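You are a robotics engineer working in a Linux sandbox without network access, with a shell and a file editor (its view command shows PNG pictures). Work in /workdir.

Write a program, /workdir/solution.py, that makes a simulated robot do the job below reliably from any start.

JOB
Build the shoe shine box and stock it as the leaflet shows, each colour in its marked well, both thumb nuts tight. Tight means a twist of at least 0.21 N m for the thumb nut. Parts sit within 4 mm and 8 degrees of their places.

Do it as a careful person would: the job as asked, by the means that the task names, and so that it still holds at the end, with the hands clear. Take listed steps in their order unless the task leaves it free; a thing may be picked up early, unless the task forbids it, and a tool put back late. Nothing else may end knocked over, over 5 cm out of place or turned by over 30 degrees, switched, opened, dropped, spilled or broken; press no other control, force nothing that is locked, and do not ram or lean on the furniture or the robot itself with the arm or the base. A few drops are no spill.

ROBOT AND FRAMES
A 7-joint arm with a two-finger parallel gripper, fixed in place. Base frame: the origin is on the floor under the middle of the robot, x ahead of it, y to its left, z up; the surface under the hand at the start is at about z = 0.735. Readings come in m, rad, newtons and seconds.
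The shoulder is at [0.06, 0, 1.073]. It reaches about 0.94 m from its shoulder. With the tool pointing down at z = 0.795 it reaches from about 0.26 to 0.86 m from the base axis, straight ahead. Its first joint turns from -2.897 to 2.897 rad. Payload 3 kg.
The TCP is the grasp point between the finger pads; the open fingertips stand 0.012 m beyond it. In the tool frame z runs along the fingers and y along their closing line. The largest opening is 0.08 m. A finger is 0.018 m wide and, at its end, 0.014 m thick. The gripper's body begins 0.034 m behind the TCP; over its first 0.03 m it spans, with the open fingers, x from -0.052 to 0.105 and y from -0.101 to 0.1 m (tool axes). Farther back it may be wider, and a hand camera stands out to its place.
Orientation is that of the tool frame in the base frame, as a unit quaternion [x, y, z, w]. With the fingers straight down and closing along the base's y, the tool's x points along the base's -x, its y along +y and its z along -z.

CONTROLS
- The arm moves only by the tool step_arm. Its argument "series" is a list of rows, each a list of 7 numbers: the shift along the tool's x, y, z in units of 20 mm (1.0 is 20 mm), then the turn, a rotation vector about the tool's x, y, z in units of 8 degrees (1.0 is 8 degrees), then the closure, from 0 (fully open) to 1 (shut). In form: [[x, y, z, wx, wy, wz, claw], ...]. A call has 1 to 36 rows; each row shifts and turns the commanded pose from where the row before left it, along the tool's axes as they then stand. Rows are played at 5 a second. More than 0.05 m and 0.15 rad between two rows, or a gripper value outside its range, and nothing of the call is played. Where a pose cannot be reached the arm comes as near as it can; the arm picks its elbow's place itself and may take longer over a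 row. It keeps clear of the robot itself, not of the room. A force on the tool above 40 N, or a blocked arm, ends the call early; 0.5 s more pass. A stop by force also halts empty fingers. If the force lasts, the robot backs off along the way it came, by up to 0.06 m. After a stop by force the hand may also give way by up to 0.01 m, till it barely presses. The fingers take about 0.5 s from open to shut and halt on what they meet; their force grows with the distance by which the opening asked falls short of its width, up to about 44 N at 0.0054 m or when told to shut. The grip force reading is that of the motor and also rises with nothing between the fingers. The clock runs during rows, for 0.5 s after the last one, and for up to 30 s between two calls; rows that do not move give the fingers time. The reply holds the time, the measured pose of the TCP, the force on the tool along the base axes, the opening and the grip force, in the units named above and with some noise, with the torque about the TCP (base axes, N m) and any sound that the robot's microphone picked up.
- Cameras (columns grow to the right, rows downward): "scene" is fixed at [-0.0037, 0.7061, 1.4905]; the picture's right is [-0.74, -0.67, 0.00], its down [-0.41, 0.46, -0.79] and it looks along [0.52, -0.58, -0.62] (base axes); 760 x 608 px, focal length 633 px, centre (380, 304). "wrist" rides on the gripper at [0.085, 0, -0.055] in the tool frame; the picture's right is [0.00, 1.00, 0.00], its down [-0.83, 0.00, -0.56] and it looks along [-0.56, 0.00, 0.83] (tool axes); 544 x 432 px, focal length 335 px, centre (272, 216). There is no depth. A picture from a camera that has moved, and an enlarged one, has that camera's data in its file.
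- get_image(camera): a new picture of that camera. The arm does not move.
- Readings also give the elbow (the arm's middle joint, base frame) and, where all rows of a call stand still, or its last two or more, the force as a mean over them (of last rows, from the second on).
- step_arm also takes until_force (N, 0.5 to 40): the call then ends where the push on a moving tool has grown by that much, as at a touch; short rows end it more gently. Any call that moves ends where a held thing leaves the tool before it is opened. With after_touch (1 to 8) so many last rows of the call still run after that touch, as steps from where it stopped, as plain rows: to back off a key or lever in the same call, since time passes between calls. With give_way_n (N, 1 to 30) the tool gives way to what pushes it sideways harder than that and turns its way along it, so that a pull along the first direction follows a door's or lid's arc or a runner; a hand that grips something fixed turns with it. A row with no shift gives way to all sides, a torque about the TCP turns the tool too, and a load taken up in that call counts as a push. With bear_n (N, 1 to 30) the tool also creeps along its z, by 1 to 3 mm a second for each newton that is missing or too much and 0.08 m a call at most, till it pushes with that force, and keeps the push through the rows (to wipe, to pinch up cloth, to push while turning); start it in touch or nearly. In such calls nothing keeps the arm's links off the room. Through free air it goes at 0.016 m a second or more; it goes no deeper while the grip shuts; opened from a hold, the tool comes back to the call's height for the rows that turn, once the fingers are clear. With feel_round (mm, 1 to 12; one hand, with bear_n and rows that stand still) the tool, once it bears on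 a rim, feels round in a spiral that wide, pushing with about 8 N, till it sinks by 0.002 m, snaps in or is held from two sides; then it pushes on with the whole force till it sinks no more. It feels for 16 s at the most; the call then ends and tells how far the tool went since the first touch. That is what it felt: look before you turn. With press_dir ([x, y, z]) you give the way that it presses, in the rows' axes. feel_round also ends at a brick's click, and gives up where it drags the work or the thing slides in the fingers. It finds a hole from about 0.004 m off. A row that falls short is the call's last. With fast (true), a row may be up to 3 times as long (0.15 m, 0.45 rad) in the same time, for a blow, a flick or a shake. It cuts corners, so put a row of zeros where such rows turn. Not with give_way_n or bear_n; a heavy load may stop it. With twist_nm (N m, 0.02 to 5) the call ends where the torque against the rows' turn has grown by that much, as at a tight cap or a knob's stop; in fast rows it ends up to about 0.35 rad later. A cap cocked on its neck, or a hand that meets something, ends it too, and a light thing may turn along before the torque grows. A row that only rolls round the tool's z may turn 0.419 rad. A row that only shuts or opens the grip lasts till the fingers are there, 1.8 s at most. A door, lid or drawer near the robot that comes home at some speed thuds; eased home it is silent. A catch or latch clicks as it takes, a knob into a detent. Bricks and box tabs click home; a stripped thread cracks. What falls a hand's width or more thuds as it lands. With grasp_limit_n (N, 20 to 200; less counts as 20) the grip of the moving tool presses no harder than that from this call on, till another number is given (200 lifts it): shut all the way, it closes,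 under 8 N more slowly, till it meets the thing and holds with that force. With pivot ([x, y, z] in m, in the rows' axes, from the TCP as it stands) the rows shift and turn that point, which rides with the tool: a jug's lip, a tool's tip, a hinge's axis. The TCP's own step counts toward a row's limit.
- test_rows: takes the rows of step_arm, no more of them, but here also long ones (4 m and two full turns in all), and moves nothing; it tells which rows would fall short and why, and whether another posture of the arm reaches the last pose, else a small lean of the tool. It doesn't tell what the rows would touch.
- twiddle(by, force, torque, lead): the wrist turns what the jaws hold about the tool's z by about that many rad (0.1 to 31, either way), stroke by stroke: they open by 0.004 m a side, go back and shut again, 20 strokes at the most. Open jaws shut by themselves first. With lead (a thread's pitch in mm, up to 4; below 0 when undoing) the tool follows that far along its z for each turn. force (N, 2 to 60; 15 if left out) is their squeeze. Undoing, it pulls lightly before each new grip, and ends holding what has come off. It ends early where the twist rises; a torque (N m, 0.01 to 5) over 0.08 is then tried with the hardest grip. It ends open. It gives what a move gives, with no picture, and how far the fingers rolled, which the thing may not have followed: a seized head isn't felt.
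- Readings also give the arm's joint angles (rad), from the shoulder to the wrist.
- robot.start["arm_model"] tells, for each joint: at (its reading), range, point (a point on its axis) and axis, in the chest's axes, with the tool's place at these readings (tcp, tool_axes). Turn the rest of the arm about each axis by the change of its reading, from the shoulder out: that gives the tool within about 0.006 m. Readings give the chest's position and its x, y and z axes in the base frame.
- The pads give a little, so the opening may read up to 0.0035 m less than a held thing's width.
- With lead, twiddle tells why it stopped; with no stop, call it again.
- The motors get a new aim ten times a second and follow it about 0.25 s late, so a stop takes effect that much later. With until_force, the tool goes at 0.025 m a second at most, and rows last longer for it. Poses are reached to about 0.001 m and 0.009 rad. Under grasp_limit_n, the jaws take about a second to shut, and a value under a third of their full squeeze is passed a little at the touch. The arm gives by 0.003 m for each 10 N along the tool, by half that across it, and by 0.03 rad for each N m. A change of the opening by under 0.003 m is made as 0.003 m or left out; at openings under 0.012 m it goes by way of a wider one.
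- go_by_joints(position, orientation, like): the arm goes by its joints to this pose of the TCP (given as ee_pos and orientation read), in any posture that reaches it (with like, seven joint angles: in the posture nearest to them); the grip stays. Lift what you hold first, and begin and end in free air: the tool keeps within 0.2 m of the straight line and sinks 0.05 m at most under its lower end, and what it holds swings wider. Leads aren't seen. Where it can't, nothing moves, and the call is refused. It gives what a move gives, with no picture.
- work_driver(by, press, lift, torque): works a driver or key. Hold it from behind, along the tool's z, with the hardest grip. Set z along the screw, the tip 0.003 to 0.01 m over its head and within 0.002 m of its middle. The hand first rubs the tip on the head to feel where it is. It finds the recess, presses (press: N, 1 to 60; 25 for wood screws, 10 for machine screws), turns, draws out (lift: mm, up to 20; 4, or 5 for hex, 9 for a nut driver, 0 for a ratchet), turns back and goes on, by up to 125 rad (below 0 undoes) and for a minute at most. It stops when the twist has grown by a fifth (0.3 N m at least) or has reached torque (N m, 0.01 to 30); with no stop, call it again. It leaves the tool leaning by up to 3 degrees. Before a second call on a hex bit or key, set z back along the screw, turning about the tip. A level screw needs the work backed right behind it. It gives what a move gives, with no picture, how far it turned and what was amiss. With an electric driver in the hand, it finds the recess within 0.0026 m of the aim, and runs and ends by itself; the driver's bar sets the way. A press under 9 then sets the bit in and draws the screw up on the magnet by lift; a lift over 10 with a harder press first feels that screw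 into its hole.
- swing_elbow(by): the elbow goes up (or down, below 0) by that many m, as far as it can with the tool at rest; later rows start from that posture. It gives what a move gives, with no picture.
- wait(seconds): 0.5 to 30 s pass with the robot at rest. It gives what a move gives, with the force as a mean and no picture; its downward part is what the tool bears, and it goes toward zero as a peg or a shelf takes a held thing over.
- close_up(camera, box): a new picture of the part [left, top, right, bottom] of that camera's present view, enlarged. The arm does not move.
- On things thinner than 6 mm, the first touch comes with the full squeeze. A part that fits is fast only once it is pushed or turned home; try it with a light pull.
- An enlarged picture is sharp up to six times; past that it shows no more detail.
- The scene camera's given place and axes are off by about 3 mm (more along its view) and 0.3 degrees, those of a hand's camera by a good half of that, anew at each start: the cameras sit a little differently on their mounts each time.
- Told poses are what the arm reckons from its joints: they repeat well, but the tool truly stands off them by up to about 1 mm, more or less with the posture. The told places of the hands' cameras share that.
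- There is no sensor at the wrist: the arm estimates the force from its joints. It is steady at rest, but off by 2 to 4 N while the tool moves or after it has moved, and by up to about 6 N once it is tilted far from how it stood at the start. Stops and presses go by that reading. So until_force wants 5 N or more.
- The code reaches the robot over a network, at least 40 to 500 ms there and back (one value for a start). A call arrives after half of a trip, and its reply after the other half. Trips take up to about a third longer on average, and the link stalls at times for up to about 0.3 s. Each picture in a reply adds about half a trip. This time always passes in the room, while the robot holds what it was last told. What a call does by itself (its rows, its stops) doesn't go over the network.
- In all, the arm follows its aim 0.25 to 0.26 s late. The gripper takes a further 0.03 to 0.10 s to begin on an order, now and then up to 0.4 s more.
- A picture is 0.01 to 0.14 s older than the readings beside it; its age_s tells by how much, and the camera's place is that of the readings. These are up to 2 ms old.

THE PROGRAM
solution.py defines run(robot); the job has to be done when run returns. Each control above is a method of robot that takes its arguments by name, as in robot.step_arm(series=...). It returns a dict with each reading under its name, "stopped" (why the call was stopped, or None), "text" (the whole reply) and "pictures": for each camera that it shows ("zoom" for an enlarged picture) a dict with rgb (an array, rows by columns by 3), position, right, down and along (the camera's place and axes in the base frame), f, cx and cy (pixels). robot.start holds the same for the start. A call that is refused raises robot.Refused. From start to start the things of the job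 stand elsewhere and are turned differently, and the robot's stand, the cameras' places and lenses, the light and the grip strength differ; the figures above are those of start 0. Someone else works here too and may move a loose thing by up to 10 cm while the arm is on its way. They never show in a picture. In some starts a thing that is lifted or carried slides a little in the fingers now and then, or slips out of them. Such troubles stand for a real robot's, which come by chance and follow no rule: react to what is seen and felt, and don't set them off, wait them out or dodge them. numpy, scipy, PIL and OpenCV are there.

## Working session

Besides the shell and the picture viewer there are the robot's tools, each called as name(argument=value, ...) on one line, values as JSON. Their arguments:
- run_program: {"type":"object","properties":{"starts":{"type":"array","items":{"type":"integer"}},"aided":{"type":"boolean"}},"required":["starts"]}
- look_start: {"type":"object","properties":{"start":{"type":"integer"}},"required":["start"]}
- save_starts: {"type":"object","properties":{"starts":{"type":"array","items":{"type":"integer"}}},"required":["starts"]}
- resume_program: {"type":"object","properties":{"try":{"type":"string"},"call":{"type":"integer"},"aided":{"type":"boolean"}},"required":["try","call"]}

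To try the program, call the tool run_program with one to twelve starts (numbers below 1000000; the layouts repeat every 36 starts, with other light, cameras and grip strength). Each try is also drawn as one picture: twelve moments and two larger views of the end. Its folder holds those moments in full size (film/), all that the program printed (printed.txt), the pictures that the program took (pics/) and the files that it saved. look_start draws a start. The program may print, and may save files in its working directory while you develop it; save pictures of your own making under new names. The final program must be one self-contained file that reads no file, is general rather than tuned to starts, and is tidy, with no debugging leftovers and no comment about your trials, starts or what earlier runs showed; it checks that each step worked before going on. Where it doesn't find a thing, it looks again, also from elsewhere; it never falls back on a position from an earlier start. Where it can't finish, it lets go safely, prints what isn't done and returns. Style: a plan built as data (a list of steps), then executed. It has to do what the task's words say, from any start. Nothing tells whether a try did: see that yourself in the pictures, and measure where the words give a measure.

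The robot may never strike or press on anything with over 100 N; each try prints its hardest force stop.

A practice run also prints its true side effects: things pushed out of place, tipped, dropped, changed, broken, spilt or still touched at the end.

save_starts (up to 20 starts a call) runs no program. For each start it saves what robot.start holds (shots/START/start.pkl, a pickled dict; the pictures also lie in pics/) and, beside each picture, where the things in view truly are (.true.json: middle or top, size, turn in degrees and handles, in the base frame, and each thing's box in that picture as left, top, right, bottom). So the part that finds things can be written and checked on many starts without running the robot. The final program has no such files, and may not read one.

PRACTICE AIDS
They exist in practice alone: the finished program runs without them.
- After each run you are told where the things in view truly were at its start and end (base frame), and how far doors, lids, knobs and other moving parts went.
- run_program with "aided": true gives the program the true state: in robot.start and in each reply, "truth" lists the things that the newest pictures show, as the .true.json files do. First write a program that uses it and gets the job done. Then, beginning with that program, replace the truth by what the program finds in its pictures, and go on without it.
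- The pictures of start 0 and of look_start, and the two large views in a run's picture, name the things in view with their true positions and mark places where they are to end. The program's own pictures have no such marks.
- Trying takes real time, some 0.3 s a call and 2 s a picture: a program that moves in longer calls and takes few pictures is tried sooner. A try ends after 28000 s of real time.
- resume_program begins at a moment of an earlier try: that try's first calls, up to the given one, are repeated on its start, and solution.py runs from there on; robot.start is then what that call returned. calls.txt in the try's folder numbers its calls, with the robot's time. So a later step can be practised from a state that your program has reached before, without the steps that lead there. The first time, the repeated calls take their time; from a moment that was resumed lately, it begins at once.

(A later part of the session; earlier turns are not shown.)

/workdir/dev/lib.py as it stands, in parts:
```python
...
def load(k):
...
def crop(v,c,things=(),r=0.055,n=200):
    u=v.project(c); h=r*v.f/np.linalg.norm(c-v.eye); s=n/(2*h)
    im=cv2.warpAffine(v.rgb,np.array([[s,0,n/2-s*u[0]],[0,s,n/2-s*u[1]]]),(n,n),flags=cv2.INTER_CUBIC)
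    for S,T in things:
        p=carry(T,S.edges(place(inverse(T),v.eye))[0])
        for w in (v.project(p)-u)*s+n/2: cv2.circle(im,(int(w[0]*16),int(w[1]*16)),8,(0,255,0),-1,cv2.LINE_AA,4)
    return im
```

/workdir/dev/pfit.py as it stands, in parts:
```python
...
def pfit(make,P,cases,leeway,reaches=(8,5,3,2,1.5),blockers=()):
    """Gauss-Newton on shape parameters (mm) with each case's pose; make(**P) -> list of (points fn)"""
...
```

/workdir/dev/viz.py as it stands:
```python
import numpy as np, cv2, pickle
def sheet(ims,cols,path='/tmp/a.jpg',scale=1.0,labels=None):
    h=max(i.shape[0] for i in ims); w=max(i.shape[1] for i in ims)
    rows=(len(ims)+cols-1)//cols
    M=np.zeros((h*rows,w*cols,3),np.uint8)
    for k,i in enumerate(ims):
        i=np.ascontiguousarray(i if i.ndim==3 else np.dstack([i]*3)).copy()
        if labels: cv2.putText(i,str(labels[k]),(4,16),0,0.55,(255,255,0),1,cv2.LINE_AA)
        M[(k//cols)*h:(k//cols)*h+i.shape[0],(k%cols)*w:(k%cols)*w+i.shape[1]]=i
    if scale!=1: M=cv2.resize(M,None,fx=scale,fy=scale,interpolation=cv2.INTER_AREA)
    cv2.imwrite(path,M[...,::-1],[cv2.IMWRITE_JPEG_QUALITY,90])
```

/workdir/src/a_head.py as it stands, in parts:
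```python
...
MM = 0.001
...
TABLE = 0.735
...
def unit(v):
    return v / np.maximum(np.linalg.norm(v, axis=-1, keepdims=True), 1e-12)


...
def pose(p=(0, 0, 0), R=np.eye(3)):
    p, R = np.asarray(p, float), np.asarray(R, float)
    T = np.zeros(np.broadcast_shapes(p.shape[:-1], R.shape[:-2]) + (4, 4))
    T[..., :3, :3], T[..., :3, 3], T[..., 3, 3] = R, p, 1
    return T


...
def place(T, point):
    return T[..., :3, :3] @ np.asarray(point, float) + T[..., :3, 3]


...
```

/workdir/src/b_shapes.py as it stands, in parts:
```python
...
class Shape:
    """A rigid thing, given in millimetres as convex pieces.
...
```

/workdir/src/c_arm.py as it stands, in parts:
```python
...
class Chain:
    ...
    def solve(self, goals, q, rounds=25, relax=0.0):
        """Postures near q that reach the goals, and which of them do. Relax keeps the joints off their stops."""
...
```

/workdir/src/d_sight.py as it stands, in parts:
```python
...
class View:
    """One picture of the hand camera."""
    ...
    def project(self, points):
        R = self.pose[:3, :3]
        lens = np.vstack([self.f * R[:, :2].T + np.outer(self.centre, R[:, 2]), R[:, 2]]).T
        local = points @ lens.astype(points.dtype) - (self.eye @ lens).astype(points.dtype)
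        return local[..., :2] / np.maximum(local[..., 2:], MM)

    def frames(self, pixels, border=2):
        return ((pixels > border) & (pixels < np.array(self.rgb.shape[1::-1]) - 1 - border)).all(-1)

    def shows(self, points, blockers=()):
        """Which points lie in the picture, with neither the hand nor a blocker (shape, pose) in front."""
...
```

View /tmp/a.jpg

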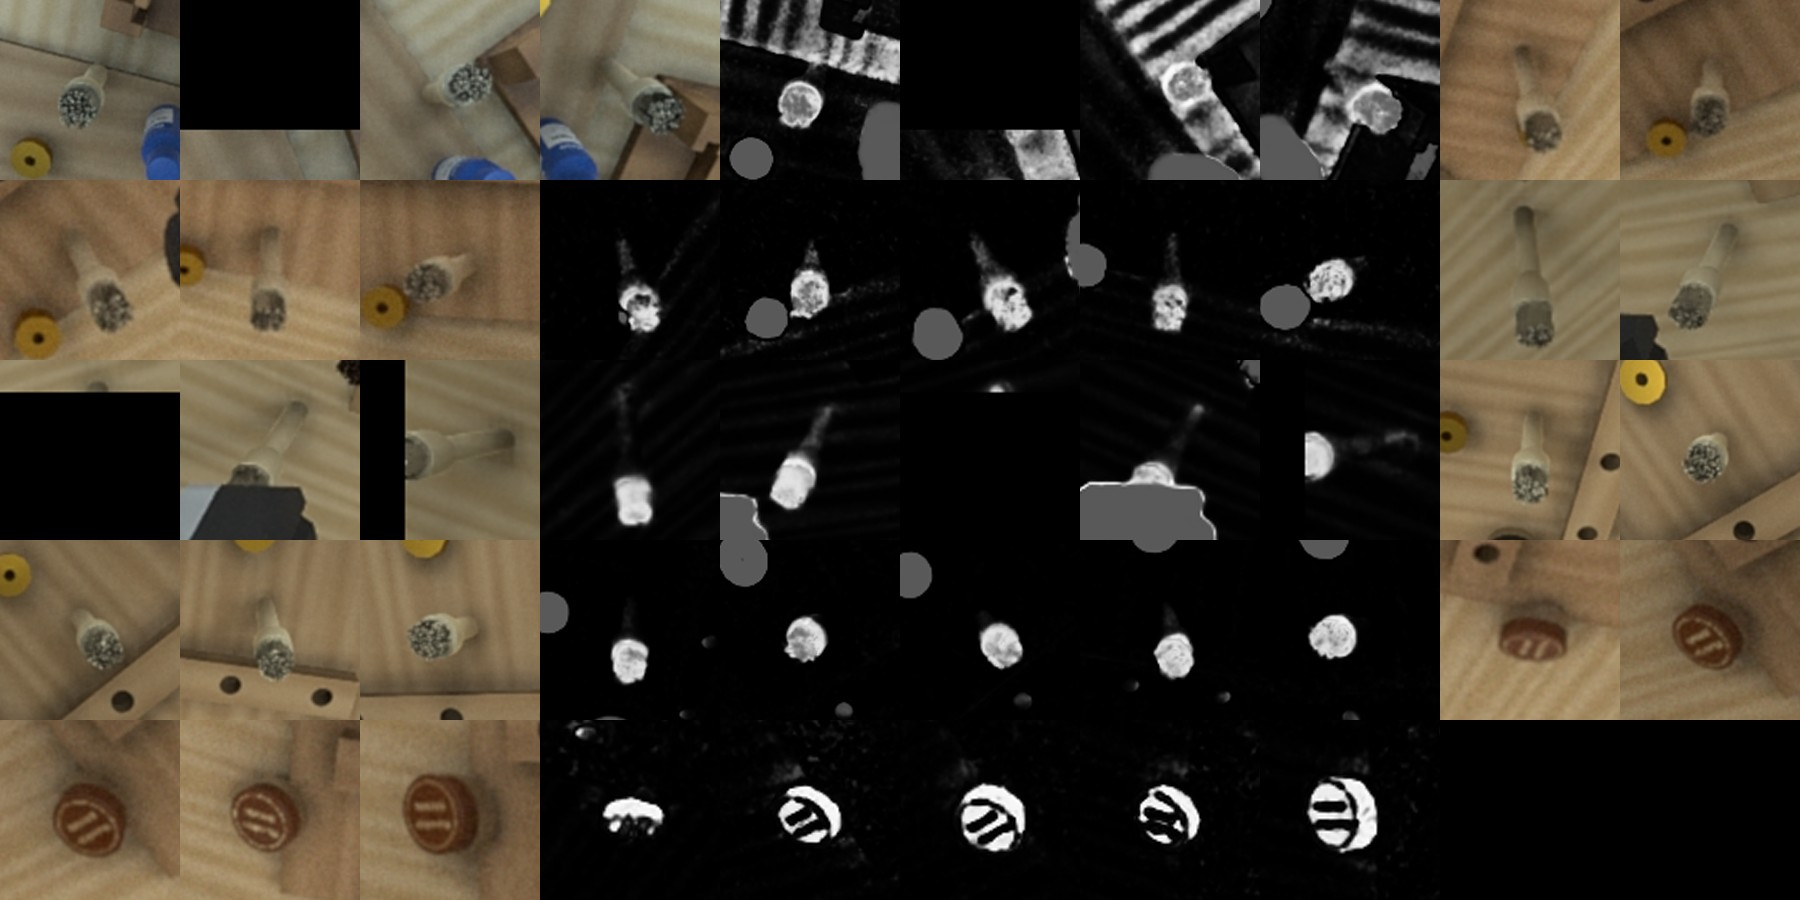

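```bash
cd /workdir; cat > /tmp/s.py <<'E'
import sys; sys.path.insert(0,'/workdir/dev')
from lib import *
import json
L=pickle.load(open('runs/007_start0/log.pkl','rb'))
print([(p['tag'],round(p['f'])) for p in L])
m=pose(np.array([.9,-2.2,-2.1])*MM)
V=[View(p,p['T'],p['gap'],m) for p in L]
truth=json.load(open('shots/0/pics/000_wrist.true.json'))['things']
SH={'tin':TIN,'bottle':BOTTLE,'dauber':DAUBER,'nut':NUT}; ims=[]
for t in truth:
    S=[s for q,s in SH.items() if q in t['name']]
    if not S: continue
    S=S[0]; c=np.array(t['centre'])
    vs=sorted([v for v in V if v.shows(c[None])[0] and v.frames(v.project(c),50)],key=lambda v:-v.f/np.linalg.norm(v.eye-c))
    g=fit(S,pose(c-S.middle),vs[:5],[2,2,1,.1,.1,0],reaches=(3,2,1.5))
    if t['name'] in('black polish tin','cream polish tin','brown polish tin','brown dauber','blue bottle'):
        ims+=[crop(v,c,[(S,g.pose)],r=.03 if S is TIN else .05,n=480) for v in vs[:2]]; print(t['name'],g.quality,[round(np.linalg.norm(v.eye-c)/v.f*1000,2) for v in vs[:2]])
sheet(ims,4,scale=.9)
E
python /tmp/s.py
```

```text
[('full', 335), ('dauber', 1217), ('bottle', 1197), ('tin', 2400), ('nut', 2400), ('full', 335), ('dauber', 1448), ('bottle', 999), ('tin', 2070), ('nut', 2400), ('full', 335), ('dauber', 1329), ('bottle', 1008), ('tin', 2280), ('nut', 2414), ('full', 335), ('dauber', 1081), ('bottle', 1483), ('tin', 2400), ('nut', 2414), ('full', 335), ('dauber', 1258), ('bottle', 1372), ('tin', 2414), ('nut', 2414), ('full', 335), ('rack', 721), ('rack', 721), ('rack', 917), ('rack', 917), ('full', 335), ('rack', 724), ('rack', 917), ('rack', 724), ('rack', 917), ('full', 335), ('rack', 822), ('rack', 822), ('rack', 822), ('rack', 822), ('full', 335), ('rack', 841), ('rack', 710), ('rack', 931), ('rack', 800), ('full', 335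), ('rack', 658), ('rack', 811), ('rack', 829), ('rack', 981), ('full', 335), ('stud', 2300), ('stud', 2400), ('full', 335), ('stud', 2400), ('stud', 1767), ('full', 335), ('full', 335), ('full', 335)]
black polish tin 0.7864248974441606 [np.float64(0.78), np.float64(0.9)]
brown polish tin 0.6710200926716084 [np.float64(0.14), np.float64(0.14)]
brown dauber 0.6960197354054323 [np.float64(1.52), np.float64(1.57)]
cream polish tin 0.7006932194343615 [np.float64(1.02), np.float64(1.23)]
blue bottle 0.7085306673349495 [np.float64(1.25), np.float64(1.41)]
```

View /tmp/a.jpg

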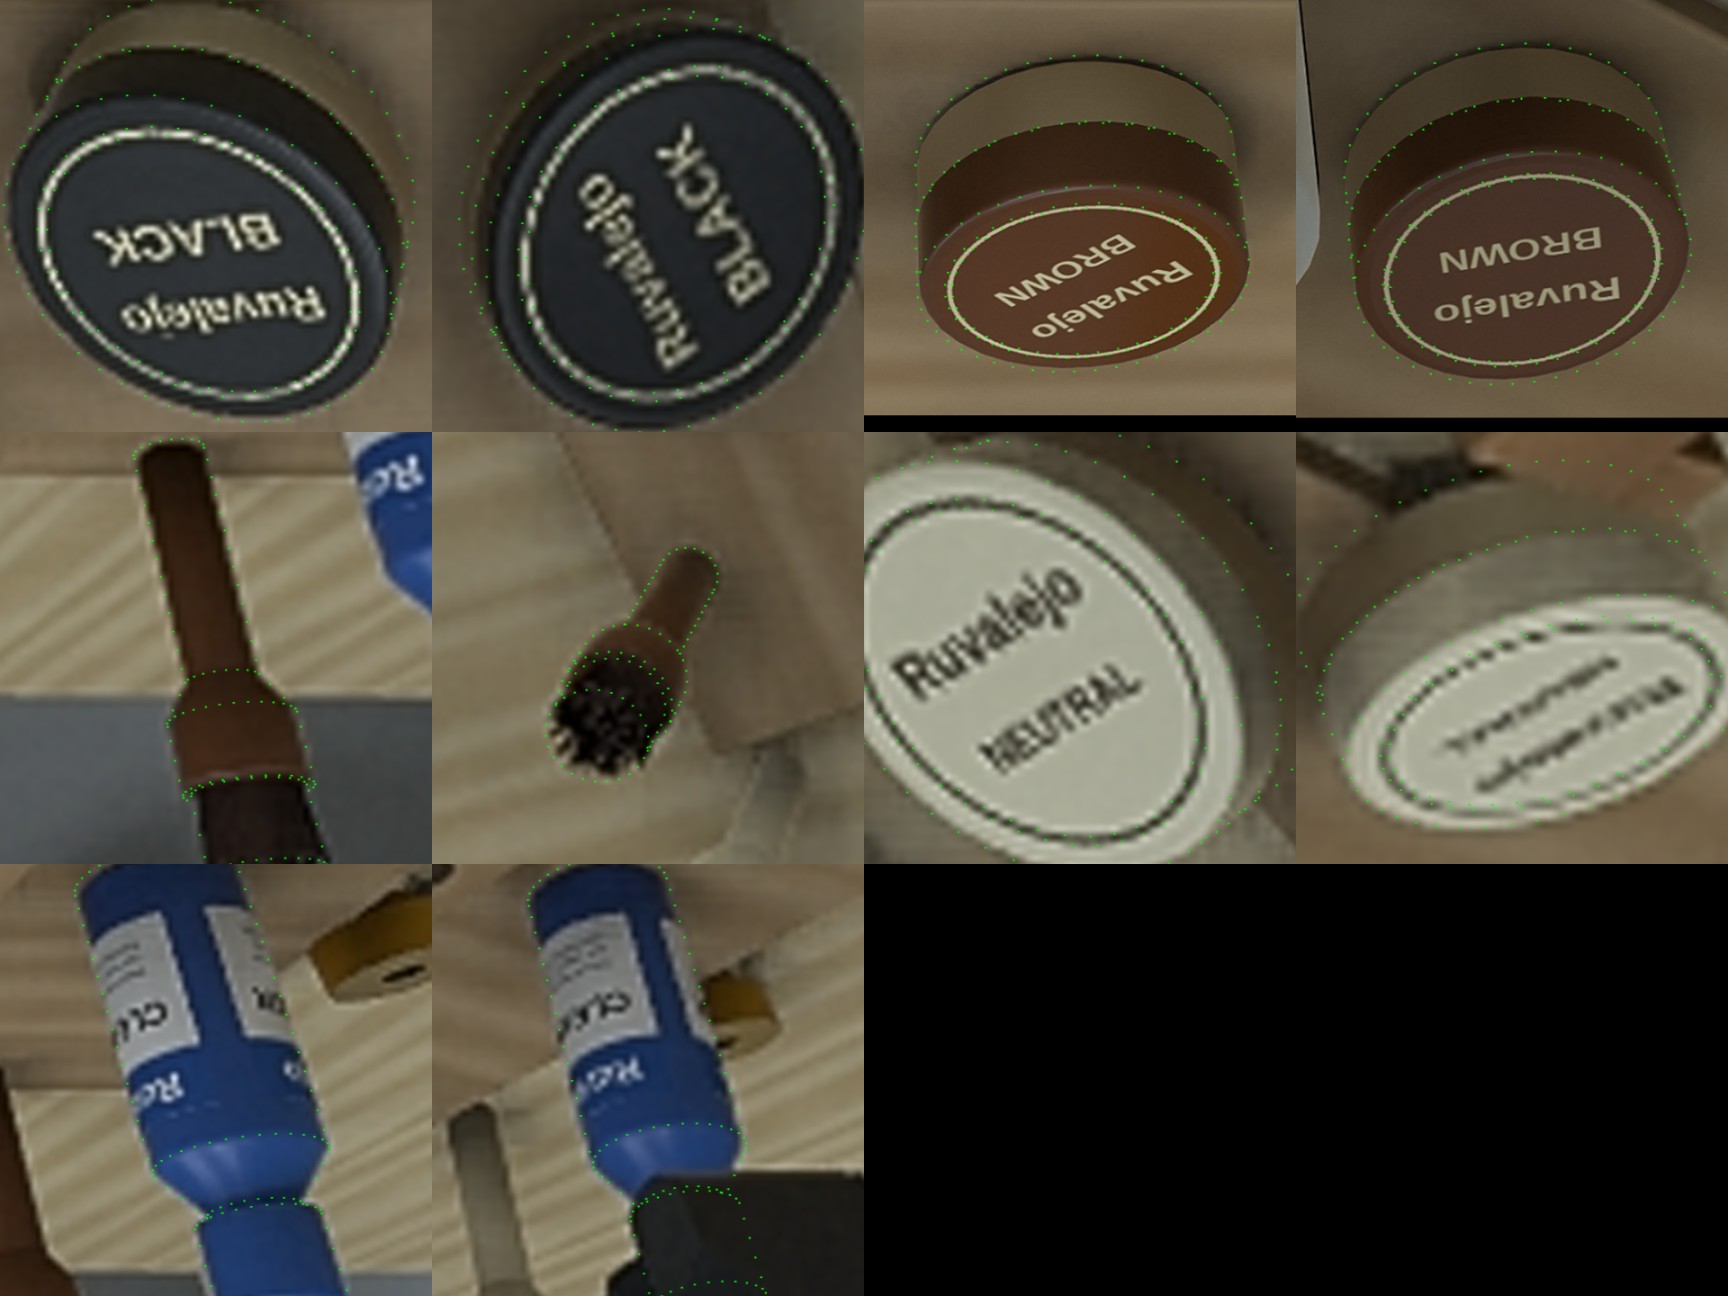

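```bash
cd /workdir; cat > /tmp/s.py <<'E'
import sys; sys.path.insert(0,'/workdir/dev')
from pfit import *
import json
L=pickle.load(open('runs/007_start0/log.pkl','rb'))
m=pose(np.array([.9,-2.2,-2.1])*MM)
V=[View(p,p['T'],p['gap'],m) for p in L]
truth=json.load(open('shots/0/pics/000_wrist.true.json'))['things']+[dict(name='nut2',centre=None)]
def cases(tag,S):
    vs=[v for v,p in zip(V,L) if p['tag']==tag]
    A=np.zeros((3,3));b=np.zeros(3)
    for v in vs:
        d=unit(v.pose[:3,:3]@np.append((np.array(v.rgb.shape[1::-1])/2-v.centre)/v.f,1)); M=np.eye(3)-np.outer(d,d); A+=M; b+=M@v.eye
    c=np.linalg.solve(A,b); T=pose([c[0],c[1],TABLE+.008])
    g=fit(S,T,vs,[4,4,1,.1,.1,0]); print(tag,g.quality,g.pose[:3,3])
    return [(g.pose,[v]) for v in vs]
ims=[]
def go(tag,S,make,P,r):
    C=cases(tag,S); P,poses=pfit(make,P,C,[.15,.15,.15,.01,.01,0],reaches=(2,1.5,1.5,1,1,1))
    for T,(_,(v,)) in list(zip(poses,C))[:4]: ims.append(crop(v,place(T,S.middle),[(make(**P),T)],r=r,n=400))
go('tin',TIN,lambda rb,z0,z1,z2,rt,a,b:Shape(profile=[(rb,z0),(rb,z1),(22,z1),(22,z2),(rt,21)],circles=[(a,21,0,0),(b,21,0,0)],spacing=2.1),dict(rb=21.7,z0=.5,z1=11,z2=19.8,rt=21,a=17.4,b=18.1),.03)
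go('bottle',BOTTLE,lambda z0,z1,rn,z2,rc,z3,z4:Shape(profile=[(15,z0),(15,z1),(rn,z2),(rc,z3),(rc,z4)],spacing=2.1),dict(z0=.5,z1=62,rn=8,z2=72,rc=10.5,z3=73,z4=91.5),.055)
go('dauber',DAUBER,lambda r,z0,z1,z2,z3,rb,rt,z4:Shape(profile=[(r,z0),(r,z1),(12,z2),(12,z3),(rb,z3),(rt,z4)],spacing=2.1),dict(r=7,z0=.5,z1=50,z2=58,z3=72.5,rb=10,rt=10.5,z4=87),.055)
go('nut',NUT,lambda rc,z1,r,h:Shape(profile=[(rc,0),(rc,z1),(r,z1),(r,16)],circles=[(h,16,0,0)],spacing=2.1),dict(rc=10,z1=4.5,r=14.7,h=4.3),.022)
sheet(ims,4,scale=.9)
E
python /tmp/s.py
```

```text
tin 0.6711823094025854 [ 0.437 -0.172  0.743]
{'rb': 21.87, 'z0': 1.19, 'z1': 10.85, 'z2': 20.44, 'rt': 21.57, 'a': 17.65, 'b': 17.99} 0.79
bottle 0.5717435213206191 [ 0.372 -0.155  0.743]
{'z0': 2.06, 'z1': 62.03, 'rn': 8.79, 'z2': 70.48, 'rc': 10.41, 'z3': 74.03, 'z4': 91.47} 0.7
dauber 0.5574028331241866 [ 0.358 -0.284  0.743]
{'r': 6.87, 'z0': 1.52, 'z1': 49.95, 'z2': 57.78, 'z3': 72.39, 'rb': 9.79, 'rt': 10.56, 'z4': 87.44} 0.67
nut 0.6397911980610713 [ 0.447 -0.29   0.743]
{'rc': 8.94, 'z1': 4.92, 'r': 14.73, 'h': 4.3} 0.78
```

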